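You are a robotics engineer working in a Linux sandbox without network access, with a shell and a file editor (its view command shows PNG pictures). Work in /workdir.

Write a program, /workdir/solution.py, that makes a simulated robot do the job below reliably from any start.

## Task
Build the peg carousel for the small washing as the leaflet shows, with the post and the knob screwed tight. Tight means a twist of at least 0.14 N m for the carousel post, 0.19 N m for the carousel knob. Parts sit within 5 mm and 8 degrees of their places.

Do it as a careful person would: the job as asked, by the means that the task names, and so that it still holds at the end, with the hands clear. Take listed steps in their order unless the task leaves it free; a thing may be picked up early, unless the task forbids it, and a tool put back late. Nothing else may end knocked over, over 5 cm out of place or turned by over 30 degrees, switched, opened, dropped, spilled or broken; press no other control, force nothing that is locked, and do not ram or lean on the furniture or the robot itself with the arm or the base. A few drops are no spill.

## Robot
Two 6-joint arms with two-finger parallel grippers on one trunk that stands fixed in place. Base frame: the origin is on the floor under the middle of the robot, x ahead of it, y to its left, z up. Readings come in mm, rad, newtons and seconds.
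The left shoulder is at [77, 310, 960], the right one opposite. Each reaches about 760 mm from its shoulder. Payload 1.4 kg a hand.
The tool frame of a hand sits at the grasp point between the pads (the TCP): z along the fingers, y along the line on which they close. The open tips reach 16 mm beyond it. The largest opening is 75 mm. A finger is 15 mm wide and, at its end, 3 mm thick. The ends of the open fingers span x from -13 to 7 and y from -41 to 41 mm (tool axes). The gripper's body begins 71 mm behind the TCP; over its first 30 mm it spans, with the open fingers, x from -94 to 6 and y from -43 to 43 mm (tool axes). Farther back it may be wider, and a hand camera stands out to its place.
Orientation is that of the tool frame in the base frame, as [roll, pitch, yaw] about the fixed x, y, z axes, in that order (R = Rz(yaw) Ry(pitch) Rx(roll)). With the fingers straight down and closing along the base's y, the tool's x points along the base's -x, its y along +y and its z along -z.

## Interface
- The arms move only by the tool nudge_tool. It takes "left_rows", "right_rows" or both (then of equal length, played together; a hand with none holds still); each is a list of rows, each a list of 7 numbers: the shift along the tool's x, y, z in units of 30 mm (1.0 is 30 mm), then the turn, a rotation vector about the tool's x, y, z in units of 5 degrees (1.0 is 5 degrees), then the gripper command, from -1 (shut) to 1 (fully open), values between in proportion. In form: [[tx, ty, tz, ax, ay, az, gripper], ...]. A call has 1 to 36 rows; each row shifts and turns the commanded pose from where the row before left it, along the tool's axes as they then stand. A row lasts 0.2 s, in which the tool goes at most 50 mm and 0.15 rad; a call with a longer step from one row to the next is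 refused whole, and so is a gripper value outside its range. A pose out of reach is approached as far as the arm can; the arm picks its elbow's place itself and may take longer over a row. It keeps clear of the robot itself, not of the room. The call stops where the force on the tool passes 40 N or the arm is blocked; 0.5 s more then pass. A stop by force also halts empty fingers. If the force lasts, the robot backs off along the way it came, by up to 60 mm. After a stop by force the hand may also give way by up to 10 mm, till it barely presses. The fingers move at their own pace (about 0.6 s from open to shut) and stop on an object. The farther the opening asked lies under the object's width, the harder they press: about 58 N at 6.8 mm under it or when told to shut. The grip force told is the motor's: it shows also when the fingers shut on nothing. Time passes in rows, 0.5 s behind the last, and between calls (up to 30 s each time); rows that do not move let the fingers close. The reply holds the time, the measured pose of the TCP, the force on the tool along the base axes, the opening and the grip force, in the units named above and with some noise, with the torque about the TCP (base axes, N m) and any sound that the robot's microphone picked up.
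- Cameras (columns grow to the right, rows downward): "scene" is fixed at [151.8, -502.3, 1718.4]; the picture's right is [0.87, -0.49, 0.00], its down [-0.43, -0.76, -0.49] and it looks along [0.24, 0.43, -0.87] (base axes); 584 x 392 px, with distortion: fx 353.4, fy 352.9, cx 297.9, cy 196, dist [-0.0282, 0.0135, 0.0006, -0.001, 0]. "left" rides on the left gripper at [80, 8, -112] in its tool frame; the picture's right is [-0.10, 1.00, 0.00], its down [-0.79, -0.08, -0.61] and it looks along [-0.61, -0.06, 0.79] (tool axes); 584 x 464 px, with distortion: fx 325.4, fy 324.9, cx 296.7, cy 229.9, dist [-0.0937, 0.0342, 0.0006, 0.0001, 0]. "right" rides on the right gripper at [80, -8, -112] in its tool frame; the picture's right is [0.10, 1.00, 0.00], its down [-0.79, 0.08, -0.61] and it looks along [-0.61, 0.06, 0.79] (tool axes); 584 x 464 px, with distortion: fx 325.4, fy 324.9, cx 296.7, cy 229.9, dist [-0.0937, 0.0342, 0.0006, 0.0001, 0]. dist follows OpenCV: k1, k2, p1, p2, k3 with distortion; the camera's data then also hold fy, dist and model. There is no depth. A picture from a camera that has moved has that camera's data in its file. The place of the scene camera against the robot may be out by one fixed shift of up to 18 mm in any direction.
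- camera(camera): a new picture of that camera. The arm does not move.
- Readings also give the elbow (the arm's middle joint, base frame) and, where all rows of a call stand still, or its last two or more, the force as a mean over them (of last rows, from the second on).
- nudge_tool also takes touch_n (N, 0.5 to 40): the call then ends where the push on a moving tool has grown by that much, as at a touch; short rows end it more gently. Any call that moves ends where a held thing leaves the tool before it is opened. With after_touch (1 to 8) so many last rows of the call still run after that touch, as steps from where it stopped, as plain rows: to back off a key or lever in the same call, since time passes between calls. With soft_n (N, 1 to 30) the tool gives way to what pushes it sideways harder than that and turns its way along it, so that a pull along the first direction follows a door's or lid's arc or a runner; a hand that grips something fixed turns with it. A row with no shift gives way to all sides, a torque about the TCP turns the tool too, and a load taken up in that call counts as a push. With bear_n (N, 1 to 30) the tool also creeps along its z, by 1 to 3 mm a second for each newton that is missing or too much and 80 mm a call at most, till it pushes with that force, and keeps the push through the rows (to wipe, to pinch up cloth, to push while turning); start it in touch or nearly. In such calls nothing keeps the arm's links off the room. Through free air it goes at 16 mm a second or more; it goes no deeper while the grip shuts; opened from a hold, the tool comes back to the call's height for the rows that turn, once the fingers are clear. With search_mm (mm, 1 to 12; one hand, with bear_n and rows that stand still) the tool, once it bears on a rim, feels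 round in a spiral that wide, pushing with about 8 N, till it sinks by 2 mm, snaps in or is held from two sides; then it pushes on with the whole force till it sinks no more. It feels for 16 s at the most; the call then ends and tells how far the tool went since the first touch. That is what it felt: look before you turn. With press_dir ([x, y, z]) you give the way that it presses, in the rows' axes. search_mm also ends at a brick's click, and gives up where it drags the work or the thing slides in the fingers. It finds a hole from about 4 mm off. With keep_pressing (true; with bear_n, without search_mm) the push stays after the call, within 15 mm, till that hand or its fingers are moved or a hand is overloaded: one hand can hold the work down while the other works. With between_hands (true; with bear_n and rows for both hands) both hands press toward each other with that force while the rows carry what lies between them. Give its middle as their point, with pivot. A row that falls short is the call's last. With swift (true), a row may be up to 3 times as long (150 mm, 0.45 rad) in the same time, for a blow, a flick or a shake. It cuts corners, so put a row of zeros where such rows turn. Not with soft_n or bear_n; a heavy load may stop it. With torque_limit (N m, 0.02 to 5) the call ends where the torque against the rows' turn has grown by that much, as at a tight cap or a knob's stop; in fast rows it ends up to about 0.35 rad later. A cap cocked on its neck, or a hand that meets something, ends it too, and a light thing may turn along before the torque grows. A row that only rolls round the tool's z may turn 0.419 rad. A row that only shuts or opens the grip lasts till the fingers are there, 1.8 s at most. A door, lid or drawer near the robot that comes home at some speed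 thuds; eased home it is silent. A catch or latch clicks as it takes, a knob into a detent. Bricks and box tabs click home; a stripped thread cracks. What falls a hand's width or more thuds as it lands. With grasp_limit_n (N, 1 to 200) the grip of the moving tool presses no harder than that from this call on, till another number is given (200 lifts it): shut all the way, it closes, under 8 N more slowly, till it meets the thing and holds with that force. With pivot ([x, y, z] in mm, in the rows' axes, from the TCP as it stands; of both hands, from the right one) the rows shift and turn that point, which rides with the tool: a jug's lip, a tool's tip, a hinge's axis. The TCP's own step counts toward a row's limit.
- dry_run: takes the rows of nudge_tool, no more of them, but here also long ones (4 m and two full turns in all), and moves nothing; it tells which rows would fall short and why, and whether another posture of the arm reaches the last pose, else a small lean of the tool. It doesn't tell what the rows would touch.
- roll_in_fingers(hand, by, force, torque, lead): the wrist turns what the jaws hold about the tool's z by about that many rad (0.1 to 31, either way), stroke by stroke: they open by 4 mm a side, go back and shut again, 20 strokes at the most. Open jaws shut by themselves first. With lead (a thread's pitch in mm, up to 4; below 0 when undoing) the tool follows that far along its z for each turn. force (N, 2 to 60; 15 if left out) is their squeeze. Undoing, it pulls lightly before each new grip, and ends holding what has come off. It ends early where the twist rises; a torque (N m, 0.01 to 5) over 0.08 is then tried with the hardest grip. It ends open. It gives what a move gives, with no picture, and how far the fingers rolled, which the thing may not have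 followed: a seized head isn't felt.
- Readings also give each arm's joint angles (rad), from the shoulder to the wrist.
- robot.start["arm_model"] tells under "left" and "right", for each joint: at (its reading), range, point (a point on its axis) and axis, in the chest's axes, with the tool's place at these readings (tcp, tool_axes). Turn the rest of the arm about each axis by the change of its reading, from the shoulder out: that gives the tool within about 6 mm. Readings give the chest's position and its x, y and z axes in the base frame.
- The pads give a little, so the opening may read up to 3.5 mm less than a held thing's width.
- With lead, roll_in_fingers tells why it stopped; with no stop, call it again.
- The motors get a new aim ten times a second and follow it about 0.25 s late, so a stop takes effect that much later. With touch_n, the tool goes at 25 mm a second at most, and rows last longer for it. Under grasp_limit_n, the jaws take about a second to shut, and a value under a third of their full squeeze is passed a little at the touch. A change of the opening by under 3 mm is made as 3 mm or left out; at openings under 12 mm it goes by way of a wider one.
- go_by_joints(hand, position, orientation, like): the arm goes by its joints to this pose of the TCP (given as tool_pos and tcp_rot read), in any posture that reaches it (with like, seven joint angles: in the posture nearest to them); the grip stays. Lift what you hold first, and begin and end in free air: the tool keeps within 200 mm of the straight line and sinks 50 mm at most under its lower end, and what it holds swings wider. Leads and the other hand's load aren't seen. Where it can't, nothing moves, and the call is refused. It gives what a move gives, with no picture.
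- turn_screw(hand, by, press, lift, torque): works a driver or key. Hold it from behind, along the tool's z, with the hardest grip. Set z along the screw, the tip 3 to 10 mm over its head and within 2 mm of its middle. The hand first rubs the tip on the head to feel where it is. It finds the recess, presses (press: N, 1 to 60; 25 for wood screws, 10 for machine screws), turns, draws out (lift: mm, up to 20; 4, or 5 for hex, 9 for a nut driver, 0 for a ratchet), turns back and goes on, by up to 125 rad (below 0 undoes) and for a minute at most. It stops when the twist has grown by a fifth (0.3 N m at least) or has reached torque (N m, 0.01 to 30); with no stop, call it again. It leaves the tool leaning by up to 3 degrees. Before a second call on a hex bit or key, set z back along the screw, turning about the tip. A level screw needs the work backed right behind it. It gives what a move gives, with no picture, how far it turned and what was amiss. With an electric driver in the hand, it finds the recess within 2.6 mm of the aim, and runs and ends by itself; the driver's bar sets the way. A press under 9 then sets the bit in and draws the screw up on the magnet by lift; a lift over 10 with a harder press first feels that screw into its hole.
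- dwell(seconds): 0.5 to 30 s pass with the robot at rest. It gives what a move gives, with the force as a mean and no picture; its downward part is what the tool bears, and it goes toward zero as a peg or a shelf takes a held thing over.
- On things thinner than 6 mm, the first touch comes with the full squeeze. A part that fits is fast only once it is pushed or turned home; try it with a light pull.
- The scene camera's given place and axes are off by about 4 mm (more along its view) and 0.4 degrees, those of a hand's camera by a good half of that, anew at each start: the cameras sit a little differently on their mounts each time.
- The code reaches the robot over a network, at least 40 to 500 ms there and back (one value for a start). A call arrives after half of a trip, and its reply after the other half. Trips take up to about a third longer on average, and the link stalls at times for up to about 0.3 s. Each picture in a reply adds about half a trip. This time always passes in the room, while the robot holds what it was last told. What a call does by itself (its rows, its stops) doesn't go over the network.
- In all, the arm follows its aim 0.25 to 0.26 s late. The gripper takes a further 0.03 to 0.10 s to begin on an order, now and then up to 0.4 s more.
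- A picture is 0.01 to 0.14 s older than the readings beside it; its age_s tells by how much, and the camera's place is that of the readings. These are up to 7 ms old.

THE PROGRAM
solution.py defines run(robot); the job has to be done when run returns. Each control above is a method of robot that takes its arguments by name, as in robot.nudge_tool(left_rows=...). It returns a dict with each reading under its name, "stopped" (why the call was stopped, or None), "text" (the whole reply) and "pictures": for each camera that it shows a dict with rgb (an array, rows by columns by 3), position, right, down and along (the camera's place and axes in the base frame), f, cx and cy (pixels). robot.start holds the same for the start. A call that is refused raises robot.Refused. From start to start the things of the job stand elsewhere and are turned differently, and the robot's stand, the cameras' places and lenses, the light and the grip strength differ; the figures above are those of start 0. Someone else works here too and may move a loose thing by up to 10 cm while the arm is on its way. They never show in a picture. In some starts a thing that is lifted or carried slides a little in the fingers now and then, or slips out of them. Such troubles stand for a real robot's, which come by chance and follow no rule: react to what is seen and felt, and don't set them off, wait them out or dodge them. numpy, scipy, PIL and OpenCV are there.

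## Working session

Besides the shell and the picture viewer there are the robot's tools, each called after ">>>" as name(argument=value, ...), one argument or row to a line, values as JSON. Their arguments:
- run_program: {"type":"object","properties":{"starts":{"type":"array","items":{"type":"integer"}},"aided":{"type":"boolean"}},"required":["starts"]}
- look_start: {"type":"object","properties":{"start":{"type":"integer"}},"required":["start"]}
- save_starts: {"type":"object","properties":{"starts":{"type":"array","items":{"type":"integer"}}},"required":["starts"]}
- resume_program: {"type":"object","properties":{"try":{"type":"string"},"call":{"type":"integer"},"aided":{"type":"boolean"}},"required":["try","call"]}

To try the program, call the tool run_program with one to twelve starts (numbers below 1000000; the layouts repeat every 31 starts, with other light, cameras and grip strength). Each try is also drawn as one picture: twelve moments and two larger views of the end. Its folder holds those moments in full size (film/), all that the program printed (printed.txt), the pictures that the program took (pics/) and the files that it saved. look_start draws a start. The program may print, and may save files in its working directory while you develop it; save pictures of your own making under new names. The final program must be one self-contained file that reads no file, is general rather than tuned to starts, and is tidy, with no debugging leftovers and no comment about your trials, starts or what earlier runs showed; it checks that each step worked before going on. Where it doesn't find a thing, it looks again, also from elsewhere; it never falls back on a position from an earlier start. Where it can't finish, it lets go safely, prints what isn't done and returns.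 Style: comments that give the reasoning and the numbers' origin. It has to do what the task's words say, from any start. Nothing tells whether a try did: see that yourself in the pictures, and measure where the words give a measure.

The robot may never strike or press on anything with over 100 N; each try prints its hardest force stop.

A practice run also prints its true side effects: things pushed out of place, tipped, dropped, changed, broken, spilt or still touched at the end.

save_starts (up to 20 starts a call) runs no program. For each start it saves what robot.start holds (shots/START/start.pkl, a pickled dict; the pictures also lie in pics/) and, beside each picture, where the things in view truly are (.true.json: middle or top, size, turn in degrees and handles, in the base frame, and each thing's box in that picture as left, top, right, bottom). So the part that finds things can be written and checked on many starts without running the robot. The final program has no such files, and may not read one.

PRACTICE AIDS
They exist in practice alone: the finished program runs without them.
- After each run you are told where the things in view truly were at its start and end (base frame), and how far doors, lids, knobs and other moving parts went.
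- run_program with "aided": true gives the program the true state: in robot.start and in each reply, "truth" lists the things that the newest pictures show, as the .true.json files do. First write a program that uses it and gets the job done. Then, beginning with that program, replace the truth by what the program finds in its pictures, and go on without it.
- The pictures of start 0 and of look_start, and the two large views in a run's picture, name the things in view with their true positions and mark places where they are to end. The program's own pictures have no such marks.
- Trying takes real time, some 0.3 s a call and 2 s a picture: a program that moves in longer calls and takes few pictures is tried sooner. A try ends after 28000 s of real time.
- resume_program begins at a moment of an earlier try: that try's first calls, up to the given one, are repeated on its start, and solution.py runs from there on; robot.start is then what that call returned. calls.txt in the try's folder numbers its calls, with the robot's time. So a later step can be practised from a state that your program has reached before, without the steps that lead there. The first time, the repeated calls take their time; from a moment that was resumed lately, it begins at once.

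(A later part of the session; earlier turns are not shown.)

```bash
cd /workdir/dev; cat src/g_moves.py
```

```text
# --------------------------------------------------------------------------- taking and fitting

# For each round part: the width that is gripped, the height (on the part) of the fingers' lowest
# corner, and how far beyond the TCP the pads meet the part's axis.
ROUND_GRIPS = {"foot": (6.2, 24.8, 12.5), "post": (14, 162, 2), "hub": (24, 29, 8), "disc": (36, 4.5, 12),
               "knob": (34, 3, 9), "peg": (21, 48.5, 10)}
# For each part: how far it is drawn up to come free, how high over its seat it can be carried in, and
# how high over its seat the close fit begins.
HEIGHTS = {"foot": (5, 5, 0), "dish": (30, 30, 4), "post": (55, 22, 2), "hub": (25, 72, 52), "arm": (35, 36, 22),
           "disc": (20, 34, 10), "knob": (25, 22, 2), "peg": (38, 62, 50)}
BACK = at(z=-32)  # so far a hand stays back along its fingers before it takes and after it lets go
DISH_SLANT = 24.4  # its wall goes out by 10 mm in 22 mm


def round_grip(kind, heading, pitch, depth=None):
    _, floor, usual = ROUND_GRIPS[kind]
    depth = depth or usual
    height = floor + (16 - depth) * np.cos(pitch * DEG) + 6 * abs(np.sin(pitch * DEG))
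    return at(z=height) @ pointing(heading, pitch) @ at(z=-depth)


class Grasp:
    """A hand's pose T in a part's frame, the width that it meets there and how wide it opens for it.

    Where the hand can only get there leaning, it comes at the pose first; the pads then turn the part true.
    """

    def __init__(self, T, width, cost, first=None):
        self.T, self.width, self.cost, self.opening = T, width, cost, width + 16
        self.first = T if first is None else first


def grasps(kind, lying):
    """The ways to take a part. Steep hands see more and hang their camera higher."""
    found = []
    if kind == "arm" and lying:  # across the bar's height; the fingers' lowest corner stays 1 mm over the floor
        for side, heading, x, pitch in itertools.product((-90, 90), (0, 180), (-10, 22), range(-50, 51, 10)):
            depth = 16 - (5.5 - 6.5 * abs(np.sin(pitch * DEG))) / np.cos(pitch * DEG)
            found.append(Grasp(at(x, 0, 28.3) @ turn(x=side) @ pointing(heading, pitch) @ at(z=-depth), 11.4, abs(pitch)))
    elif kind == "arm":
        for heading, x, pitch, lean in itertools.product((0, 180), (-15, 10), range(-20, 51, 10), (0, -6, 6, -12, 12)):
            T = at(x, 0, 28) @ pointing(heading, pitch) @ at(z=-8)
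            found.append(Grasp(T, 9.7, abs(pitch) + 5 * abs(lean) + x / 5, at(z=28) @ turn(x=lean) @ at(z=-28) @ T))
    elif kind == "dish":
        for pitch, heading, s in itertools.product(range(0, 61, 10), range(0, 360, 15), (-1, 1)):
            T = at(yaw=heading) @ at(0, s * 61.5, 15.5) @ turn(x=-s * DISH_SLANT) @ pointing(0, pitch) @ at(z=-11)
            found.append(Grasp(T, 2.9, pitch))
    elif lying:  # slanting, so that the hand is over the table before and over the part after
        for pitch, heading in itertools.product(range(-70, 71, 10), range(0, 360, 90)):
            found.append(Grasp(round_grip(kind, heading, pitch, 11.5), ROUND_GRIPS[kind][0], abs(pitch)))
    else:
        for pitch, heading in itertools.product(range(0, 61, 10), range(0, 360, 15)):
            found.append(Grasp(round_grip(kind, heading, pitch), ROUND_GRIPS[kind][0], pitch))
    return found


def strain(hand, poses, spare=0.04):
    """A cost that grows towards the joints' ends, infinite out of reach: the worst of some tool poses (or arrays)."""
    q = hand.world.rough_joints(hand.side, np.array(poses))
    room = hand.world.joint_room(hand.side, q)
    cost = 2 / np.maximum(room, 0.04) + 8 * q[..., 5] ** 2 + 15 * q[..., 4] ** 2 + 40 * np.maximum(1.1 - q[..., 2], 0) ** 2
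    return np.where(room > spare, cost, np.inf).max(0)


class Target:
    """Where a part is to go: a seat in a parent's frame (the base frame for None), once the hub is spun so far."""

    def __init__(self, world, parent, seat, spin=0, cost=0):
        self.parent, self.seat, self.spin, self.cost = parent, seat, spin, cost
        self.T = seat if parent is None else world.spun(parent, spin) @ seat


class Mover:
    """Takes parts and fits them onto or into others."""

    def __init__(self, robot):
        self.rig = Rig(robot)
        self.world, self.hands = self.rig.world, self.rig.hands
        self.failures = 0

    def whim(self, shape=None):
        """An extra cost by chance that grows with each failure of a step, so that another way is tried."""
        return self.rig.random.uniform(0, 25 * self.failures, shape)

    def costs(self, hand, things, targets):
        """For each thing: its grasps, and the cost of carrying it to each of targets with each of them."""
        lift, drop, _ = HEIGHTS[things[0].kind]
        putting = {}
        for thing in things:
            ways = cached(grasps, thing.kind, thing.lies())
            if thing.lies() not in putting:
                T = np.array(targets)[:, None] @ np.array([grasp.T for grasp in ways])
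                putting[thing.lies()] = strain(hand, (T, T @ BACK, at(z=drop) @ T)) + [grasp.cost for grasp in ways]
            T = thing.T @ np.array([grasp.first for grasp in ways])
            yield thing, ways, putting[thing.lies()] + strain(hand, (T, T @ BACK, at(z=lift) @ T))

    def plan(self, things, targets, ignore=()):
        """The easiest (hand, thing, grasp, target) that is in reach and clear at both ends; None if there is none."""
        lift, drop, _ = HEIGHTS[things[0].kind]
        options, rooms, known = [], {}, {}
        for hand in self.hands.values():
            for thing, ways, costs in self.costs(hand, things, [target.T for target in targets]):
                costs = costs + [[target.cost] for target in targets] + self.whim(costs.shape)
                options += [(costs[k, g], hand, thing, ways[g], targets[k]) for k, g in np.argwhere(costs < np.inf)]

        def clear(hand, grasp, place):
            """Whether the hand has room at a thing or a target."""
            if (hand, grasp, place) not in known:
                taking = isinstance(place, Thing)
                T, height = (place.T @ grasp.first, lift) if taking else (raised(place.T, 3) @ grasp.T, drop)
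                if (hand, place) not in rooms:
                    rooms[hand, place] = Room(hand, [*ignore, *([place] if taking else things)], (), 0 if taking else place.spin)
                local = cached(hand_balls, round(grasp.opening))
                known[hand, grasp, place] = all(rooms[hand, place].clearance(hand.joints(P), local) > 0.5
                                                for P in (T, T @ BACK, raised(T, height / 2), raised(T, height)))
            return known[hand, grasp, place]

        for cost, hand, thing, grasp, target in sorted(options, key=lambda o: o[0]):
            if clear(hand, grasp, thing) and clear(hand, grasp, target):
                note("plan", cost, hand.side, thing.kind, "grasp", grasp.cost, "spin", target.spin, len(known))
                return hand, thing, grasp, target
            if len(known) > 4000:  # each check takes some ms
                break
        return None

    def park(self, hand):
        """Takes a hand out of the other's way, to its own side."""
        s = 1 if hand.side == "left" else -1
        T = pose(pointing(s * 35, 15)[:3, :3], (260, s * 480, 1020))
        if apart(hand.tool(), T) > 40:
            hand.travel(T, None if hand.held else 75)

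    def make_way(self, hand):
        """Parks the other hand; this one goes first where it is in the way of that."""
        try:
            self.park(hand.other)
        except NoWay:
            self.park(hand)
            self.park(hand.other)

    def go(self, hand, T, opening=None, berth=300):
        """Travels to T. The other hand is parked first if it is within berth of that place or blocks the way."""
        if np.linalg.norm(hand.other.tool()[:3, 3] - T[:3, 3]) > berth:
            with contextlib.suppress(NoWay):
                return hand.travel(T, opening)
        self.make_way(hand)
        hand.travel(T, opening)

    def approach(self, hand, thing, grasp):
        """Brings the open fingers round a thing, looking twice on the way."""
        self.go(hand, thing.T @ grasp.first @ BACK, grasp.opening)
        self.rig.look([hand], thing)
        if thing.sight:
            hand.arrive(thing.T @ grasp.first @ at(z=-20), onward=hand.tool()[:3, 2])
            self.rig.look([hand], thing)
        if not thing.sight:
            thing.doubted = not thing.fitted
            raise Trouble(f"the {thing.kind} isn't where it was")
        if hand.slide(thing.T @ grasp.first, 7):
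            raise Trouble("the hand met something")

    def grip(self, hand, thing, grasp):
        self.approach(hand, thing, grasp)
        hand.set_opening(0)
        if abs(hand.reading("opening") - grasp.width + 1) > 3.2:
            thing.doubted = True
            raise Trouble(f"the fingers missed the {thing.kind}")
        hand.width = grasp.width
        thing.T = thing.T @ grasp.first @ inv(grasp.T)
        self.world.take(thing, hand.side, spread(0.7, 1.5))

    def take(self, hand, thing, grasp):
        hand.home = thing.T
        self.grip(hand, thing, grasp)
        hand.slide(raised(hand.tool(), HEIGHTS[thing.kind][0]), 7)
        self.world.loosen([thing], spread(0.5, 1.5), np.eye(4))
        self.look_at_load(hand, [hand])
        note("in hand", to_step(grasp.T @ thing.T) / [1, 1, 1, DEG, DEG, DEG])

    def look_at_load(self, hand, eyes, *focus):
        if not hand.holds():
            raise Trouble(f"the {hand.held.kind} slipped out of the fingers")
        self.rig.look(eyes, *focus)

    def let_go(self, hand):
        hand.set_opening(hand.width + 16)
        hand.slide(hand.tool() @ BACK)

    def set_down(self, hand, T):
        """Puts what a hand holds down at a rest pose."""
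        thing, lift = hand.held, HEIGHTS[hand.held.kind][0]
        self.go(hand, raised(T, lift + 5) @ inv(thing.T))
        for _ in range(2):
            self.look_at_load(hand, [hand])
            hand.arrive(raised(T, lift - 8) @ inv(thing.T), thing.T[:3, 3])
        hand.slide(T @ inv(thing.T), 5, touch_n=8)
        self.world.reset(thing, T, spread([2, 2, 0.5], [1.5, 1.5, 3 if thing.kind in YAW_SIGMA or tilt_of(T) > 45 else 0.01]))
        self.let_go(hand)
        self.rig.look([hand], thing)
        thing.doubted = not thing.sight

    def views(self, hand, point, distance, pitch):
        """(cost, tool pose, direction) for the views of a point from about that distance and pitch that are in reach."""
        mount, radial = self.world.mount(hand.side), bearing(point - BASES[hand.side])
        for turned, tipped, far, angle in itertools.product(range(-105, 106, 15), range(0, 51, 10), (1, 1.25, 1.6, 2.1), (12, 28)):
            # Up to 35 degrees from the fingers' direction, the gripper doesn't hide what the camera looks at.
            ray = np.array([-np.sin(angle * DEG), 0, np.cos(angle * DEG)])
            T = at(*point) @ pointing(radial + turned, tipped) @ at(*-mount[:3, 3] - far * distance * ray)
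            cost = strain(hand, [T]) + 0.7 * abs(tipped + angle - 20 - pitch) + 70 * far
            if cost < np.inf:
                yield cost + self.whim(), T, T[:3, :3] @ ray

    @staticmethod
    def clear_views(hand, views, room):
        local = hand.outline(75)
        return (view for view in sorted(views, key=lambda v: v[0]) if room.clearance(hand.joints(view[1]), local) > 18)

    @staticmethod
    def take_view(hand, views):
        for _, T, ray in itertools.islice(views, 5):
            with contextlib.suppress(NoWay):
                if np.abs(to_step(inv(hand.tool()) @ T) * [1, 1, 1, 150, 150, 150]).max() > 10 or hand.asked < 75:
                    hand.travel(T, 75)
                return ray
        raise NoWay("no camera can get a view")

    def watch(self, hand, point, distance, pitch=0, heading=None):
        """Brings a hand's camera to where it sees a point from about that distance, pitch and heading."""
        heading = bearing(point - BASES[hand.side]) if heading is None else heading
        views = [(cost + 0.6 * abs(wrap(bearing(ray) - heading)), T, ray) for cost, T, ray in self.views(hand, point, distance, pitch)]
        self.take_view(hand, self.clear_views(hand, views, Room(hand)))

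    def witness(self, hand, poses, points, across):
        """Brings a camera to where it sees these points crosswise to another view, and tells its direction.

        The other hand will work at these poses; the points have to show with it at the first.
        """
        world, other, middle = self.world, hand.other, points.mean(0)
        joints = [other.joints(T) for T in poses]
        links = link_balls(*world.true_chain(other.side, joints[0])[1:])
        bodies = [(cached(hand_outline, round(other.reading("opening"))), poses[0])]
        bodies += [(t.shape, t.T) for t in world.things if t.fitted]

        def with_sight(cost, T, ray):
            back = inv(T @ world.mount(hand.side))
            shown = len(unhidden(apply(back, points), [(shape, back @ P) for shape, P in bodies])) / len(points)
            behind_arm = (cdist(np.linspace(inv(back)[:3, 3], middle, 12), links[:, :3]) < links[:, 3]).any()
            return cost + 150 * (1 - shown) + 500 * behind_arm, T, ray

        views = [(cost + 200 * (across @ ray) ** 2, T, ray) for cost, T, ray in self.views(hand, middle, 190, 40)]
        views = itertools.islice(self.clear_views(hand, views, Room(hand, others=joints + [world.joints[other.side]])), 40)
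        return self.take_view(hand, sorted(itertools.starmap(with_sight, views), key=lambda v: v[0]))

    def spin(self, angle):
        """Turns the hub by as much of that angle as one sweep allows: open fingers take a fitted arm round."""
        world, axis = self.world, at(*self.world.one("hub").T[:3, 3])
        angles = np.linspace(0, angle, 2 + int(abs(angle) / 4))
        turns = np.array([axis @ at(yaw=a) @ inv(axis) for a in angles])
        options = []
        for hand, arm, grasp in itertools.product(self.hands.values(), world.all("arm", fitted=True), cached(grasps, "arm", False)):
            if np.allclose(grasp.first, grasp.T) and not hand.held:
                T = turns @ arm.T @ grasp.T
                costs = np.maximum.accumulate(strain(hand, (T, T @ BACK)))
                options += [(cost + grasp.cost - 2 * abs(angles[k]) + self.whim(), k, hand, arm, grasp) for k, cost in enumerate(costs)
                            if cost < np.inf and (abs(angles[k]) > 20 or k == len(angles) - 1)]
        for _, k, hand, arm, grasp in sorted(options, key=lambda o: o[0])[:600]:
            local = cached(hand_balls, round(grasp.opening))
            if all(Room(hand, [arm], (), angles[i]).clearance(hand.joints(turns[i] @ arm.T @ grasp.T @ back), local) > 2
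                   for i in (0, k, k // 2) for back in (np.eye(4), BACK)):
                break
        else:
            raise Trouble("no hand can turn the hub")
        note("spin", angle, angles[k], hand.side)
        self.approach(hand, arm, grasp)
        hand.set_opening(grasp.width + 5)
        axis = at(*world.one("hub").T[:3, 3])
        hand.glide([axis @ at(yaw=angles[k] * t) @ inv(axis) @ arm.T @ grasp.T for t in eased(k + 3)])
        world.loosen(world.rotor(), spread(0, [0, 0, 2]), axis, at(yaw=angles[k]))
        world.rocked(world.all("arm", fitted=True))
        hand.width = grasp.width
        self.let_go(hand)
        world.shaken(0.5)
        self.rig.look([hand], arm, world.one("hub"))
        note("spun", yaw_of(world.one("hub").T))

    def free_places(self, thing, rests, step):
        """Poses on a grid at which a thing could rest, 12 mm from all else and within the span of the trays."""
        world = self.world
        corners = np.concatenate([apply(t.T, t.shape.corners) for t in world.things if t.kind in TRAYS])
        low, high = corners.min(0)[:2], corners.max(0)[:2]
        bodies = [(t.shape, inv(world.place(t))) for t in world.things if t is not thing]
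        for x, y, rest in itertools.product(np.arange(low[0], high[0], step), np.arange(low[1], high[1], step), rests):
            T = at(x, y, world.floor(np.array([x, y, 0]))) @ rest
            points = apply(T, thing.shape.skin[::1 + len(thing.shape.skin) // 60])
            points[:, 2] = np.maximum(points[:, 2], T[2, 3] - rest[2, 3] + 12)  # the floor itself is no obstacle
            if (points[:, :2] > low).all() and all(
                    shape.beyond(apply(back, points), 12) or shape.distance(apply(back, points)).min() > 12 for shape, back in bodies):
                yield T


class Insertion:
    """Brings the part that a hand holds into its seat, while the other hand's camera watches from the side."""
    HOVER = 3  # mm over the rim; the height is known to about 1 mm
    # Where it keeps landing on the rim, the pictures err; then the aim goes round by about the fit's play.
    ROUND = 0.7 * np.array([(0, 0), (1, 0), (-1, 0), (0, 1), (0, -1), (0, 0), (0, 0)])

    def __init__(self, mover, hand, target):
        self.mover, self.world, self.hand, self.thing = mover, mover.world, hand, hand.held
        self.parent, self.seat = target.parent, target.seat
        _, self.drop, self.rim = HEIGHTS[self.thing.kind]
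        self.lead = np.array([TENON_X * (self.thing.kind == "arm"), 0, 0])  # the point that goes in first
        # The post and the foot are plain and soon hidden, so the parts on them stand in for them.
        self.guides = [self.parent] + [t for t in self.world.carousel() if t.kind in UNMISTAKABLE and t is not self.parent
                                       and self.parent.kind in ("foot", "post")]
        self.aside = np.zeros(2)  # is added to the aim
        self.eyes, self.view = [hand], None  # the best camera first, and the direction of the other hand's view

    def over(self, height):
        """The tool pose with the part that high over its seat."""
        return self.parent.T @ raised(self.seat, height) @ at(*self.aside) @ inv(self.thing.T)

    def look(self, eyes):
        """Tells how far the leading point is from its seated place."""
        self.mover.look_at_load(self.hand, eyes, *self.guides, self.thing)
        return apply(inv(self.parent.T @ self.seat) @ self.world.place(self.thing), self.lead) - self.lead

    def new_view(self):
        T, skin = self.over(self.rim + self.HOVER), self.thing.shape.skin
        points = apply(T @ self.thing.T, skin[np.argsort(np.linalg.norm(skin - self.lead, axis=1))[:24]])
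        across = points.mean(0) - (T @ self.world.mount(self.hand.side))[:3, 3] if self.view is None else self.view
        with contextlib.suppress(NoWay):
            self.view = self.mover.witness(self.hand.other, [T, self.over(self.drop), self.over(0), self.over(0) @ BACK],
                                           points, across / np.linalg.norm(across))
            self.eyes = [self.hand.other, self.hand]
        note("view", self.view)

    def carry_in(self):
        self.mover.go(self.hand, self.over(self.drop), berth=0)
        self.new_view()
        if self.view is None:
            self.mover.park(self.hand.other)
        self.world.loosen([self.thing], spread([1, 0.1, 1], [0.3, 2, 0.3]), np.eye(4))  # it may have slid between the pads
        note("carried", self.look(self.eyes))
        if not self.thing.sight or not any(guide.sight for guide in self.guides):
            raise Trouble(f"the {self.thing.kind} or its place can't be made out")
        if self.thing.kind == "post":  # its own hand's camera looks along it, so it takes two views from the side
            self.new_view()

    def arrive(self, height, learn=True):
        self.hand.arrive(self.over(height), apply(self.thing.T, self.lead), learn=learn)

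    def align(self):
        """Practises the way down, ending over the rim, till the arm and the pictures agree on it."""
        hover = self.rim + self.HOVER * (2 if self.thing.kind == "post" else 1)
        for count in range(4):
            self.arrive(hover)
            miss = self.look(self.eyes if count == 0 or self.thing.kind == "post" else self.eyes[-1:])
            note("hover", miss)
            if np.linalg.norm(miss[:2] - self.aside) < 0.65 and abs(miss[2] - hover) < 1.5 and self.hand.arrivals > 1:
                return
        if np.linalg.norm(miss - np.r_[self.aside, hover]) > 3.5:
            raise Trouble(f"the {self.thing.kind} can't be lined up")

    def enter(self):
        """Goes down as practised, but past the rim, and on to the seat if it is in. Tells where the part got to."""
        self.arrive(self.rim - 2.5, learn=False)
        if self.rim > 6:  # a push of 5 mm is about 10 N; the hub rocks by 3 mm under a peg
            depth = 7 if self.thing.kind == "peg" else 5
            self.hand.slide(self.over(self.rim - depth), 3)
            self.world.rocked([self.parent] if self.thing.kind == "peg" else [])
            miss = self.look(self.eyes[:1])
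            note("probe", miss, self.hand.reading("contact_force"))
            if miss[2] > self.rim - 2.2:
                return miss
        for push in range(3):
            self.hand.slide(self.over(-1.5 - push), 5, touch_n=8 + 2 * push)
            miss = self.look(self.eyes[:1])
            note("pushed", miss, self.hand.reading("contact_force"))
            if not 1.5 < miss[2] < self.rim - 4:
                break
        return miss

    def run(self):
        self.carry_in()
        for tries, offset in enumerate(self.ROUND):
            self.align()
            miss = self.enter()
            if miss[2] < 1.5 and np.linalg.norm(miss[:2]) < 2:
                return
            self.hand.slide(self.over(self.rim + 10), 5)
            self.aside = np.clip(self.aside + 0.5 * (offset - miss[:2]) + 0.5 * offset, -1.3, 1.3)
            self.world.loosen([self.thing], spread(0.3, [0.1, 1.5, 0.1]), np.eye(4))  # a push turns it between the pads
            self.world.shaken(0.3, 1)
            self.world.rocked([self.parent] if self.thing.kind == "peg" else [])
            if tries % 2:
                self.new_view()
        raise Trouble(f"the {self.thing.kind} doesn't go in")
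```

```bash
cd /workdir/dev; cat src/h_job.py
```

```text
# ----------------------------------------------------------------------------------- the job

ORDER = ("dish", "post", "hub", "arm", "disc", "knob", "peg")
SCREWED = {"post": 0.14, "knob": 0.19}  # N m, from the task
# For each part: what it sits on, and how high on that; the screwed ones as they sit before they are turned.
STACK = {"dish": ("foot", 20), "post": ("foot", 30), "hub": ("post", 150), "disc": ("hub", 38), "knob": ("post", 208)}


class Builder(Mover):
    """The steps of the leaflet."""
    # Spots that cover the table as far as the hands reach, with the middle of each hand's half first.
    SPOTS = {"left": [(370, 490), (500, 490), (280, 490), (400, 620), (400, 360), (460, 220), (560, 350), (540, 630), (300, 200)],
             "right": [(370, -110), (480, 20), (280, -110), (520, -130), (380, -240), (480, 180), (300, 20), (520, -260)]}

    def __init__(self, robot):
        super().__init__(robot)
        self.done = set()  # the foot once it is placed, and the screwed parts once they are tight
        self.turned = dict.fromkeys(SCREWED, 0)

    # Finding

    def missing(self):
        counts = {**KIT, **dict.fromkeys(TRAYS, 1)}
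        return [kind for kind, count in counts.items() if len(self.world.all(kind, doubted=False)) < count]

    def scan(self, hand, spot, distance, least_share, heading):
        """Looks at a spot and searches the picture for all that is missing; tells where it isn't sure."""
        try:
            if abs(hand.other.tool()[1, 3] - spot[1]) < 330:
                self.make_way(hand)
            self.watch(hand, np.array([*spot[:2], TRAY_Z + 15]), distance, 0, heading)
        except NoWay:
            return []
        picture = self.rig.shoot(hand)
        self.world.see(picture, hand.side, self.rig.openings(), most=30)
        finder = Finder(self.world, picture, hand.side, self.rig.openings(), least_share)
        finder.find_all()
        note("missing", self.missing(), np.array(finder.hints).round())
        return finder.hints

    def explore(self, hand, kinds, spots, least_share=0.8):
        """Views these spots, and from nearer whatever they hint at, till none of kinds is missing."""
        followed = []
        for spot in spots:
            distance = 280
            while spot is not None and set(kinds) & set(self.missing()):
                ahead = least_share > 0.7 and distance == 280  # the first views show the parts' long sides
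                hints = self.scan(hand, spot, distance, least_share, 0 if ahead else None)
                hints = [p for p in hints if np.linalg.norm(p - BASES[hand.side]) < 650
                         and all(np.linalg.norm(p - q) > 60 for q in followed)]
                spot, distance = next(iter(hints), None), 210
                followed += hints[:1]

    def survey(self):
        """The hands keep over the post's height till it is found, as all other parts are low."""
        world, left, right = self.world, self.hands["left"], self.hands["right"]
        self.explore(right, ("dish", "hub", "disc", "peg", "post", "foot"), self.SPOTS["right"])
        if world.one("post"):
            world.charted = TABLE_Z + 80
            self.fence()
        if world.one("foot"):  # seen by both hands, it ties their errors together
            self.scan(left, world.one("foot").T[:3, 3], 260, 0.8, 0)
        self.explore(left, ("arm", "knob", "foot"), self.SPOTS["left"])
        for hand in (left, right):
            self.explore(hand, self.missing(), self.SPOTS[hand.side], 0.5)
        if not all(world.one(kind) for kind in ("foot", "post", "peg tray")):
            raise Trouble("not found: " + ", ".join(self.missing()))
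        self.fence()
        world.charted = TABLE_Z

    def fence(self):
        """The leaflet stands behind the foot, beyond the trays; a wall along their far edges keeps the hands off it."""
        world = self.world
        far = max(apply(t.T, t.shape.corners)[:, 0].max() for t in world.things if t.kind in (*TRAYS, "foot"))
        T = at(far + 5, world.one("foot").T[1, 3] if world.one("foot") else 200, TABLE_Z)
        world.reset(world.one("leaflet") or world.add("leaflet", T, np.zeros((6, 6))), T, np.zeros((6, 6)))

    def search(self):
        """Finds again what was moved or dropped: round where it was last, then all over the table."""
        world = self.world
        for thing in [t for t in world.things if t.doubted]:
            spot = thing.T[:3, 3]
            nearer = sorted(self.hands.values(), key=lambda h: np.linalg.norm(spot - BASES[h.side]))
            for hand, turned in ((nearer[0], 0), (nearer[0], 50), (nearer[0], -50), (nearer[1], 0)):
                if thing in world.things and thing.doubted:
                    hints = self.scan(hand, spot, 270, 0.7, bearing(spot - BASES[hand.side]) + turned)
                    self.explore(hand, [thing.kind], hints[:1], 0.6)
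            for hand in nearer:
                self.explore(hand, [thing.kind], self.SPOTS[hand.side], 0.5)
        for thing in [t for t in world.things if t.doubted]:
            thing.doubted = False  # a part that was seen to go in and is nowhere else counts as in
            if not thing.fitted:
                world.remove(thing)

    def view_free(self, point, distance, pitch):
        """Yields a free hand each time it has got to a new view of a point."""
        hands = sorted((h for h in self.hands.values() if not h.held), key=lambda h: np.linalg.norm(point - h.tool()[:3, 3]))
        for turned, hand in itertools.product((0, 55, -55), hands):
            try:
                self.watch(hand, point, distance, pitch, bearing(point - BASES[hand.side]) + turned)
            except NoWay:
                continue
            yield hand

    def locate(self):
        """Makes sure of where the carousel stands and how it is turned."""
        for hand in self.view_free(self.world.one("dish").T[:3, 3] + 110 * UP, 290, 20):
            if self.world.relocate(self.rig.shoot(hand), hand.side, self.rig.openings()):
                return
        raise Trouble("the carousel can't be made out")

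    def confirm(self, thing):
        """Makes sure that a part has stayed in its seat; if no view shows it there, it is searched for."""
        views = self.view_free(apply(thing.T, thing.shape.middle), 210, 35)
        while not thing.sight and (hand := next(views, None)):
            self.rig.look([hand], thing, *self.world.carousel()[:2])
        if not thing.sight:
            thing.doubted = True
            self.search()
            if thing not in self.world.things:
                raise Trouble(f"the {thing.kind} has come off")

    # The foot

    def place_foot(self):
        """The arms are short, so the foot is slid to where both hands reach all that has to go on it."""
        self.search()
        world, foot = self.world, self.world.one("foot")
        if foot is None:
            raise Trouble("the foot can't be found")
        room = [(t.shape, inv(t.T)) for t in world.things if t is not foot]

        def effort(T):
            total = 0
            for kind, z in (("dish", 20), ("post", 30), ("hub", 174), ("disc", 212), ("knob", 232), ("arm", 178), ("peg", 162)):
                out = {"arm": 31 - TENON_X, "peg": 31 - TENON_X + EYE_X}.get(kind, 0)
                seats = [T @ at(z=z, yaw=yaw) @ at(out) for yaw in range(0, 360, 20)]
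                costs = [[c.min() for _, _, c in self.costs(hand, world.all(kind), seats)] for hand in self.hands.values()]
                costs = np.minimum(np.min(costs, 0), [150 if t.lies() else 1000 for t in world.all(kind)])
                total += costs.max(initial=0) + costs.sum() / 6
            # The carousel is 150 mm in radius, and beside it the hand needs 85 mm to get down to the last parts.
            nearest = min((apart(T, t.T) for t in world.all("peg") + world.all("arm")), default=235)
            return total + max(235 - nearest, 0) + 0.03 * apart(T, foot.T)

        def way_clear(T):
            rim = foot.shape.skin[foot.shape.skin[:, 2] < 20][::3]
            points = np.concatenate([apply(P, rim) for P in between(foot.T, T)])
            return all(shape.distance(apply(back, points)).min() > 4 for shape, back in room)

        places = [T for T in self.free_places(foot, [at(yaw=yaw_of(foot.T))], 20) if T[2, 3] == TABLE_Z and way_clear(T)]
        efforts = [effort(T) for T in places + [foot.T]]
        goal = (places + [foot.T])[np.argmin(efforts)]
        note("foot", foot.T[:2, 3], goal[:2, 3], min(efforts), efforts[-1], len(places))
        if apart(goal, foot.T) > 15:
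            self.drag_foot(goal)
        self.done.add("foot")

    def drag_foot(self, goal):
        """Slides the foot by its stud. It takes about 12 N, at which the soft arm trails by some 50 mm."""
        world, foot = self.world, self.world.one("foot")
        plan = self.plan([foot], [Target(world, None, goal)])
        if plan is None:
            raise Trouble("no hand can slide the foot")
        hand, _, grasp, _ = plan
        self.grip(hand, foot, grasp)
        aim = world.place(foot)
        for _ in range(6):
            rest = (goal[:3, 3] - world.place(foot)[:3, 3]) * [1, 1, 0]
            if np.linalg.norm(rest) < 8 or not hand.holds():
                break
            aim = moved(aim, rest)
            hand.slide(raised(aim, 10) @ grasp.T, 10)

        def here():
            return at(*world.place(foot)[:2, 3], TABLE_Z, yaw_of(world.place(foot)))

        for _ in range(2):  # takes the pull off, so that the hand doesn't spring on when it opens
            hand.slide(here() @ grasp.T, 10)
        world.reset(foot, here(), spread([3, 3, 0.05], [0.03, 0.03, 0.01]))
        self.let_go(hand)
        self.rig.look([hand], foot)
        foot.doubted = not foot.sight
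        if foot.doubted or apart(foot.T, goal) > 20:
            raise Trouble("the foot didn't get to its place")

    # Mounting

    def targets(self, kind):
        """The free places for a kind of part, with the hub spun by each angle that it may be."""
        world, spins, toll = self.world, (0,), 30
        if kind == "arm":
            places = [(world.one("hub"), T @ at(-TENON_X, 0, 4)) for T in SOCKETS]
            spins = range(-170, 181, 10) if world.all("arm", fitted=True) else spins
        elif kind == "peg":  # should the knob clamp the hub, a spin the other way would undo the screws
            places = [(arm, at(EYE_X, 0, -16, yaw)) for arm in world.all("arm") for yaw in (0, 180)]
            spins, toll = range(-180, 1, 10), 60
        else:
            places = [(world.one(STACK[kind][0]), at(z=STACK[kind][1], yaw=yaw)) for yaw in range(0, 360, 15)]
        targets = []
        for parent, T in places:
            gap = min((apart(parent.T @ T, t.T) for t in world.all(kind, fitted=True)), default=50)
            if gap > 20:  # arms side by side leave room at the other sockets for a hand that comes level
                targets += [Target(world, parent, T, a, (toll + abs(a) / 5) * (a != 0) + 10 * (kind == "arm" and gap > 110))
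                            for a in spins]
        return targets

    def choices(self, kind):
        """The loose parts to choose from, in groups. A lying arm goes in as early as it can, while there is room."""
        loose = self.world.all(kind, fitted=False)

        def covers(upper, lower):
            points = np.concatenate([apply(raised(lower.T, z), lower.shape.skin) for z in (6, 14, 22, 30)])
            return upper is not lower and upper.shape.distance(apply(inv(upper.T), points)).min() < 3

        lying = [t for t in loose if t.lies()]
        free = [t for t in lying if not any(covers(upper, t) for upper in loose)]
        above = [t for t in loose if t not in lying and any(covers(t, lower) for lower in lying)]
        standing = [t for t in loose if t not in lying]
        return [group for group in ([free] if self.world.all("arm", fitted=True) else []) + [above, standing, free, lying] if group]

    def fetch(self, kind):
        """Takes a part that can then be brought to a free place, spinning the hub or re-laying the part if need be."""
        for _ in range(8):
            self.search()
            targets = self.targets(kind)
            for things in self.choices(kind):
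                plan = self.plan(things, targets) or self.plan_relay(things, targets)
                if plan:
                    break
            else:
                raise Trouble(f"no {kind} is to be found where a hand can take it")
            hand, thing, grasp, target = plan
            if target.spin:
                self.spin(target.spin)
                continue
            self.take(hand, thing, grasp)
            if target.parent:
                return hand
            self.set_down(hand, target.T)
        raise Trouble(f"the {kind} can't be brought within reach")

    def plan_relay(self, things, targets):
        """A plan that lays a part down at a free place, from where a hand can then bring it to one of targets."""
        for thing in things:
            rest = at(z=-self.world.floor(thing.T[:3, 3])) @ at(*-thing.T[:2, 3]) @ thing.T
            if not thing.lies() and thing.kind in ("peg", "post"):
                continue  # they would topple
            rest = RESTS["arm"][2][0] if thing.kind == "arm" and not thing.lies() else rest
            yaws = range(0, 360, 30) if thing.kind in ("arm", "peg", "post") else (0,)
            ghosts = [Thing(thing.kind, T, None) for T in self.free_places(thing, [at(yaw=a) @ rest for a in yaws], 45)]
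            if not ghosts:
                continue
            hands, extra = self.hands.values(), np.array([[target.cost] for target in targets])
            second = np.min([[(c + extra).min() for _, _, c in self.costs(h, ghosts, [t.T for t in targets])] for h in hands], 0)
            first = np.min([next(self.costs(h, [thing], [g.T for g in ghosts]))[2].min(1) for h in hands], 0)
            for k in np.argsort(first + second)[:40]:
                if first[k] + second[k] < np.inf and self.plan([ghosts[k]], targets, ignore=[thing]):
                    plan = self.plan([thing], [Target(self.world, None, ghosts[k].T)])
                    if plan:
                        note("relay", ghosts[k].T[:3, 3])
                        return plan
        return None

    def best_target(self, hand):
        """The easiest free place for the part as it now sits in the fingers."""
        thing, drop = hand.held, HEIGHTS[hand.held.kind][1]
        local, options = cached(hand_balls, round(hand.width + 16)), []
        for target in self.targets(thing.kind):
            T = target.T @ inv(thing.T)
            poses = [raised(T, 3), raised(T, 3) @ BACK, raised(T, drop)]
            if thing.kind in SCREWED:  # a place from which the thread can be started is better
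                target.cost += min(strain(hand, [target.T @ at(yaw=-45) @ inv(thing.T)]), 50)
            options.append((strain(hand, poses, 0.025) + target.cost + 50 * (target.spin != 0) + self.whim(), poses, target))
        for cost, poses, target in sorted(options, key=lambda o: o[0]):
            room = Room(hand, (), (), target.spin)
            if cost < np.inf and all(room.clearance(hand.joints(T), local) > 0 for T in poses):
                return target
        raise NoWay(f"the {thing.kind} sits so in the fingers that it can't be brought in")

    def mount(self, kind):
        world = self.world
        hand = next((h for h in self.hands.values() if h.held), None) or self.fetch(kind)
        thing, target = hand.held, self.best_target(hand)
        for _ in range(3):
            if target.spin:
                self.spin(target.spin)
                target = self.best_target(hand)
        if target.spin:
            raise NoWay(f"no place for the {kind} comes within reach")
        parent, seat, insertion = target.parent, target.seat, Insertion(self, hand, target)
        insertion.run()
        if kind in SCREWED:
            with contextlib.suppress(NoWay):
                self.park(hand.other)  # the turn needs the room
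                insertion.eyes = [hand]
            self.start_thread(hand, parent.T @ raised(seat, -1.5))
        pivot = adjoint(at(TENON_X, 0, 11) if kind == "arm" else np.eye(4))
        play = spread([0.5, 0.5, 0.5], [1, 2, 2] if kind in YAW_SIGMA else [1, 1, 0.01])
        # An arm hangs down as far as its tenon's play allows.
        droop = at(TENON_X + 7) @ turn(y=3.5) @ at(-TENON_X - 7) if kind == "arm" else np.eye(4)
        world.seat(thing, parent, seat @ droop, pivot @ play @ pivot.T)
        thing.fitted = True
        self.let_go(hand)
        world.shaken(0.3, 2)
        world.rocked([parent] if kind == "peg" else world.all("arm") if kind == "disc" else [])
        self.rig.look(insertion.eyes, thing, *insertion.guides)
        note("after", thing.sight, to_step(inv(parent.T @ seat) @ thing.T) / [1, 1, 1, DEG, DEG, DEG])
        self.confirm(thing)

    # Screwing

    def start_thread(self, hand, T):
        """Turns the held part on as far as the wrist goes, so that it can't topple when it is let go."""
        room, local = Room(hand), cached(hand_balls, round(hand.width + 16))
        poses = (T @ at(yaw=-angle) @ inv(hand.held.T) for angle in range(0, 121, 4))
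        poses = list(itertools.takewhile(lambda P: strain(hand, (P, P @ BACK)) < np.inf and all(
            room.clearance(hand.joints(Q), local) > 0 for Q in (P, P @ BACK)), poses))
        note("start thread", 4 * len(poses))
        if len(poses) > 3:
            hand.glide(poses + poses[-1:], torque_limit=0.12)

    def plan_strokes(self, thing):
        """The hand, pitch and headings (falling, as a screw is tightened) of the longest clear stroke."""
        best = (0,)
        centre, local = at(*thing.T[:3, 3]), cached(hand_balls, ROUND_GRIPS[thing.kind][0] + 14)
        for hand, pitch in itertools.product(self.hands.values(), range(0, 51, 5)):
            room = Room(hand, [thing], ())
            headings = bearing(centre[:3, 3] - BASES[hand.side]) + np.arange(90, -91, -6)

            def free(heading):
                T = centre @ round_grip(thing.kind, heading, pitch)
                return strain(hand, (T, raised(T, 12), raised(T, -7))) < np.inf and room.clearance(hand.joints(T), local) > 0.5

            for usable, run in itertools.groupby(headings, free):
                run = list(run)
                if usable and len(run) - pitch / 10 > best[0]:
                    best = (len(run) - pitch / 10, hand, pitch, run)
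        if best[0] < 2:
            raise Trouble(f"no hand can turn the {thing.kind}")
        return best[1:]

    def screw(self, kind):
        """Runs the part down in long strokes till the twist rises, then proves the twist in a slow one."""
        world, thing = self.world, self.world.one(kind)
        guides = [t for t in world.carousel()[1:] if t.kind in UNMISTAKABLE]
        hand, pitch, headings = self.plan_strokes(thing)
        note("strokes", hand.side, pitch, headings[0], headings[-1])
        width, middle = ROUND_GRIPS[kind][0], headings[len(headings) // 2]

        def grasp(heading, press=0):
            return at(*thing.T[:3, 3] - press * UP) @ round_grip(kind, heading, pitch)

        def heading():
            return middle + wrap(bearing(np.cross(hand.tool()[:3, 1], UP)) - middle)

        def stroke(end, step, press=0, **options):
            end = np.clip(end, headings[-1], headings[0])
            return hand.glide([grasp(h, press) for h in np.linspace(heading(), end, 2 + int(abs(end - heading()) / step))], **options)

        def look():
            self.rig.look([hand], *guides, thing)
            if not any(guide.sight for guide in guides):
                raise Trouble("the carousel isn't where it was")

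        self.make_way(hand)
        hand.travel(raised(grasp(middle), 12), 75)
        look()
        self.confirm(thing)
        hand.asked = width + 16
        hand.arrive(grasp(middle))
        snug, proofs = False, 0
        while self.turned[kind] < 9 * 360 and proofs < 4:
            stroke(middle + 15 if snug else headings[0], 7)
            hand.set_opening(0)
            if abs(hand.reading("opening") - width + 1) > 3.2:
                raise Trouble(f"the fingers missed the {kind}")
            start, tight = heading(), False
            if snug:
                # Pressing keeps the foot from turning along. The robot stops on the twist beyond its joints' friction,
                # and so slowly it neither overshoots nor springs back by enough to undo the thread.
                snug, proofs = False, proofs + 1
                hand.glide([grasp(start, 2 + proofs)] * 2)
                tight = stroke(start - 29, 0.85, 2 + proofs, torque_limit=SCREWED[kind] + 0.06)
            else:
                snug = stroke(headings[-1], 4.5, torque_limit=0.12)
            angle = start - heading()
            self.turned[kind] += angle
            note("stroke", self.turned[kind], bool(snug), tight, hand.reading("ft_torque"), hand.reading("contact_force"))
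            hand.set_opening(width + 16)
            hand.settle()
            if tight and "torque" in tight:
                self.done.add(kind)
                hand.set_opening(75)
                hand.slide(hand.tool() @ BACK)
                world.shaken(3, 5)
                return self.locate()
            world.loosen([thing], spread([0.05, 0.05, 0.4], 0.01), motion=at(z=-angle / 360 * (self.turned[kind] < 5 * 360)))
            world.shaken(4 if snug or proofs else 1.5, 3)
            look()
            note("height", thing.T[:3, 3])
        raise Trouble(f"the {kind} doesn't get tight")

    # The whole

    def recover(self, give_back):
        """After a trouble: notes what was dropped, frees the hands and, if so told, puts back what they hold."""
        world = self.world
        for hand in self.hands.values():
            thing = hand.held
            if thing:
                self.rig.look([hand])
                if not hand.holds() or thing.sight is False and thing.kind == "dish":
                    T = world.place(thing)
                    world.reset(thing, at(*T[:2, 3], world.floor(T[:3, 3]), yaw_of(T)), spread([5, 5, 0.5], [1, 1, 5]))
                    thing.doubted, thing = True, None
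            if thing is None and hand.asked < 10:
                hand.set_opening(hand.reading("opening") + 16)
            if Room(hand, (), ()).clearance(world.joints[hand.side], hand.outline()) < 4:
                T = raised(hand.tool(), HEIGHTS[thing.kind][1]) if thing else hand.tool() @ BACK
                if hand.reaches(T):
                    hand.slide(T, 6)
        if world.all("dish", fitted=True):
            with contextlib.suppress(Trouble):
                self.locate()
        for hand in self.hands.values():
            if hand.held and give_back:
                self.set_down(hand, hand.home)

    def next_step(self):
        """The name and the doing of the first step of the leaflet that isn't done."""
        if "foot" not in self.done:
            return "placing the foot", self.place_foot
        for kind in ORDER:
            if len(self.world.all(kind, fitted=True)) < KIT[kind]:
                return f"fitting the {kind}", lambda: self.mount(kind)
            if kind in SCREWED and kind not in self.done:
                return f"tightening the {kind}", lambda: self.screw(kind)
        return None

    def build(self):
        self.survey()
        for _ in range(70):  # there are 20 steps
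            if not self.next_step():
                return
            name, step = self.next_step()
            note("=====", name)
            try:
                step()
                self.failures = 0
            except Trouble as trouble:
                print(f"{name}: {trouble}")
                note("TROUBLE", trouble)
                self.failures += 1
                if self.failures == 8:
                    return
                with contextlib.suppress(Trouble):
                    self.recover(give_back=self.failures % 3 == 0 or isinstance(trouble, NoWay))

    def finish(self):
        """Puts down what is still held, takes the hands away and tells what is left to do."""
        for hand in self.hands.values():
            with contextlib.suppress(Trouble):
                if hand.held:
                    self.recover(give_back=True)
        for hand in [*self.hands.values()] * 2:  # one may have to wait for the other
            with contextlib.suppress(Trouble):
                self.park(hand)
        print(f"Not done: {self.next_step()[0]} and all after it." if self.next_step() else "The carousel is built.")


def run(robot):
    builder = Builder(robot)
    try:
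        builder.build()
    except (Trouble, robot.Refused) as trouble:
        print(f"Stopped: {trouble}")
    builder.finish()


def note(*words):
    pass
```

```bash
cd /workdir/dev; sed -n 120,250p src/c_picture.py; ls /workdir; ls /workdir/tries | tail -12
```

```text
    """The indices of the points X (camera frame) that none of the bodies (shape, pose there) hides."""
    keep = np.arange(len(X))
    for shape, T in bodies:
        corners = apply(T, shape.corners)
        if not len(keep) or not len(corners) or corners[:, 2].max() < 0:
            continue
        near = np.arange(len(keep))
        if corners[:, 2].min() > 5:
            box, x = corners[:, :2] / corners[:, 2:], X[keep, :2] / X[keep, 2:]
            near = np.flatnonzero((x > box.min(0)).all(1) & (x < box.max(0)).all(1))
        if len(near):
            back = inv(T)
            keep = np.delete(keep, near[shape.hides(back[:3, 3], apply(back, X[keep[near]]))])
    return keep


def seen_edges(picture, shape, T, others):
    """The edge points and tangents (in its own frame) that show of a shape at T in the camera's frame."""
    points, tangents = shape.edges(inv(T)[:3, 3])
    X = apply(T, points)
    u, _, length = picture.edge_pixels(X, tangents @ T[:3, :3].T)
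    keep = np.flatnonzero((X[:, 2] > 20) & picture.shows(u) & (length * X[:, 2] > 0.25 * picture.focal[0]))
    keep = keep[unhidden(X[keep], [(shape, T)] + others)]
    return points[keep], tangents[keep]


def colour_share(picture, shape, T, others):
    """The share of a shape's unhidden core that shows its colour; 1 where that can't be told."""
    if shape.colour is None:
        return 1.0
    X = apply(T, shape.core)
    X = X[(X[:, 2] > 20) & picture.shows(picture.pixels(X))]
    X = X[unhidden(X, others)]
    return float(picture.sample(picture.colour_map(shape.colour), picture.pixels(X)).mean()) if len(X) > 3 else 1.0


class Fit:
    """The pose of a shape against the camera that best joins its edges with a guess and its covariance.

    step is the change from the guess, in the shape's axes. info and pull are the edges' own normal
    equations for that step, and quality is the share of the edges that were found where they belong.
    """
    EDGE_SIGMA = 0.7  # px; an edge point scatters by 0.3 px, but neighbours err alike

    def __init__(self, picture, shape, guess, cov, others):
        self.picture, self.shape, self.guess, self.others = picture, shape, guess, others
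        self.root = np.linalg.cholesky(cov + spread(1e-3, 1e-3))
        self.step, self.quality, self.colour, self.reach = np.zeros(6), 0.0, 0.0, 0
        self.points, self.tangents = seen_edges(picture, shape, guess, others)
        self.count = len(self.points)
        if self.count < 12:
            return
        trials = [self.refine(step, reaches) for step, reaches in self.starts()]
        self.step = max(trials, key=lambda t: t[0] - 0.002 * self.surprise(t[1]) ** 2)[1]
        self.points, self.tangents = seen_edges(picture, shape, self.pose(), others)
        self.count = len(self.points)
        if self.count >= 12:
            self.quality, self.step, self.info, self.pull = self.refine(self.step, (2, 1.5))
            self.colour = colour_share(picture, shape, self.pose(), others)

    def pose(self, step=None):
        return self.guess @ from_step(self.step if step is None else step)

    def surprise(self, step):
        """The length of a step in standard deviations of the guess."""
        return np.linalg.norm(np.linalg.solve(self.root, step))

    def good(self, least=0):
        """More is asked of a wide search or an unlikely result. Shade can take the colour from pale parts only."""
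        wide = np.clip((self.reach - 8) / 12, 0, 1)
        least = max(least, 0.52 + 0.13 * wide, min(0.06 * self.surprise(self.step) + 0.34, 0.8))
        return self.quality > least and (self.colour > 0.3 + 0.3 * wide or self.shape.colour == "pale")

    def share(self):
        """How much of the shape is in the picture and not hidden by others."""
        return self.count / len(self.shape.own_edges(inv(self.pose())[:3, 3], 10000)[0])

    def rates(self, T, points):
        """How the pixels of points move with a step of the shape: n by 2 by 6."""
        J = self.picture.pixel_rates(apply(T, points)) @ T[:3, :3]
        return np.concatenate([J, np.cross(points[:, None], J)], 2)

    def starts(self):
        """Steps to refine from: a search over shifts in the picture and over the largest other motions."""
        every = slice(None, None, 1 + len(self.points) // 150)
        points, tangents = self.points[every], self.tangents[every]
        G = self.rates(self.guess, points) @ self.root
        shift = G.mean(0)
        rest = (G - shift).reshape(-1, 6)
        sizes, modes = np.linalg.eigh(rest.T @ rest / len(points))
        sizes = np.sqrt(np.maximum(sizes, 0))
        shift_cov = shift @ shift.T + 0.25 * np.eye(2)
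        self.reach = reach = int(min(3.5 * np.sqrt(np.linalg.eigvalsh(shift_cov)[1]) + 1, 70))
        if reach < 4 and sizes[-1] < 0.8:
            return [(np.zeros(6), (3, 2))]
        grids = [np.linspace(-2, 2, 1 + 2 * min(int(size * 0.8), most)) if size > 1.25 else [0]
                 for size, most in zip(sizes[:-4:-1], (4, 2, 1))]
        offsets = np.stack(np.meshgrid(*[np.arange(-reach, reach + 1)] * 2), -1)
        found = []
        for weights in itertools.product(*grids):
            z = modes[:, :-4:-1] @ weights
            z -= shift.T @ np.linalg.solve(shift_cov, shift @ z)
            T = self.pose(self.root @ z)
            u, normals, _ = self.picture.edge_pixels(apply(T, points), tangents @ T[:3, :3].T)
            scores = self.picture.shifted_mean(self.picture.edge_maps(), self.picture.bins(normals), u, reach)
            scores -= 0.003 * (((offsets @ np.linalg.inv(shift_cov)) * offsets).sum(-1) + z @ z)
            for _ in range(2):
                best = offsets[np.unravel_index(scores.argmax(), scores.shape)]
                found.append((scores.max(), best, self.root @ (z + shift.T @ np.linalg.solve(shift_cov, best))))
                scores[np.abs(offsets - best).max(-1) < 5] = -1
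        found.sort(key=lambda f: -f[0])
        rivals = [f for f in found if np.abs(f[1] - found[0][1]).max() >= 5 and f[0] > 0.7 * found[0][0]]
        return [(f[2], (4, 3, 3, 2, 2) if sizes[-1] > 1 else (3, 2, 2)) for f in found[:2] + rivals[:2]]

    def refine(self, step, reaches):
        for reach in reaches:
            T = self.pose(step)
            u, normals, length = self.picture.edge_pixels(apply(T, self.points), self.tangents @ T[:3, :3].T)
            offset, contrast = self.picture.find_edges(u, normals, reach)
            J = np.einsum("nk,nkj->nj", normals, self.rates(T, self.points))
            J[:, :3] = J[:, :3] @ rot(step[3:]).T
            room = np.minimum(length * self.shape.spacing / 3, 1)  # samples closer than 3 px tell the same
            trust = room * np.clip((contrast - 2) / 14, 0, 1) * self.picture.shows(u) / self.EDGE_SIGMA ** 2
            target, miss = offset + J @ step, offset
            for _ in range(3):
                weight = trust / (1 + (3 * miss / reach) ** 2) ** 2
                info, pull = J.T @ (J * weight[:, None]), J.T @ (weight * target)
                step = self.root @ np.linalg.solve(np.eye(6) + self.root.T @ info @ self.root, self.root.T @ pull)
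                miss = target - J @ step
        quality = np.sum(room * np.clip((contrast - 2) / 6, 0, 1) * np.exp(-miss ** 2)) / room.sum()
        return float(quality), step, info, pull
dev
pics
runs
shots
solution.py
start0
vls: cannot access '/workdir/tries': No such file or directory
```

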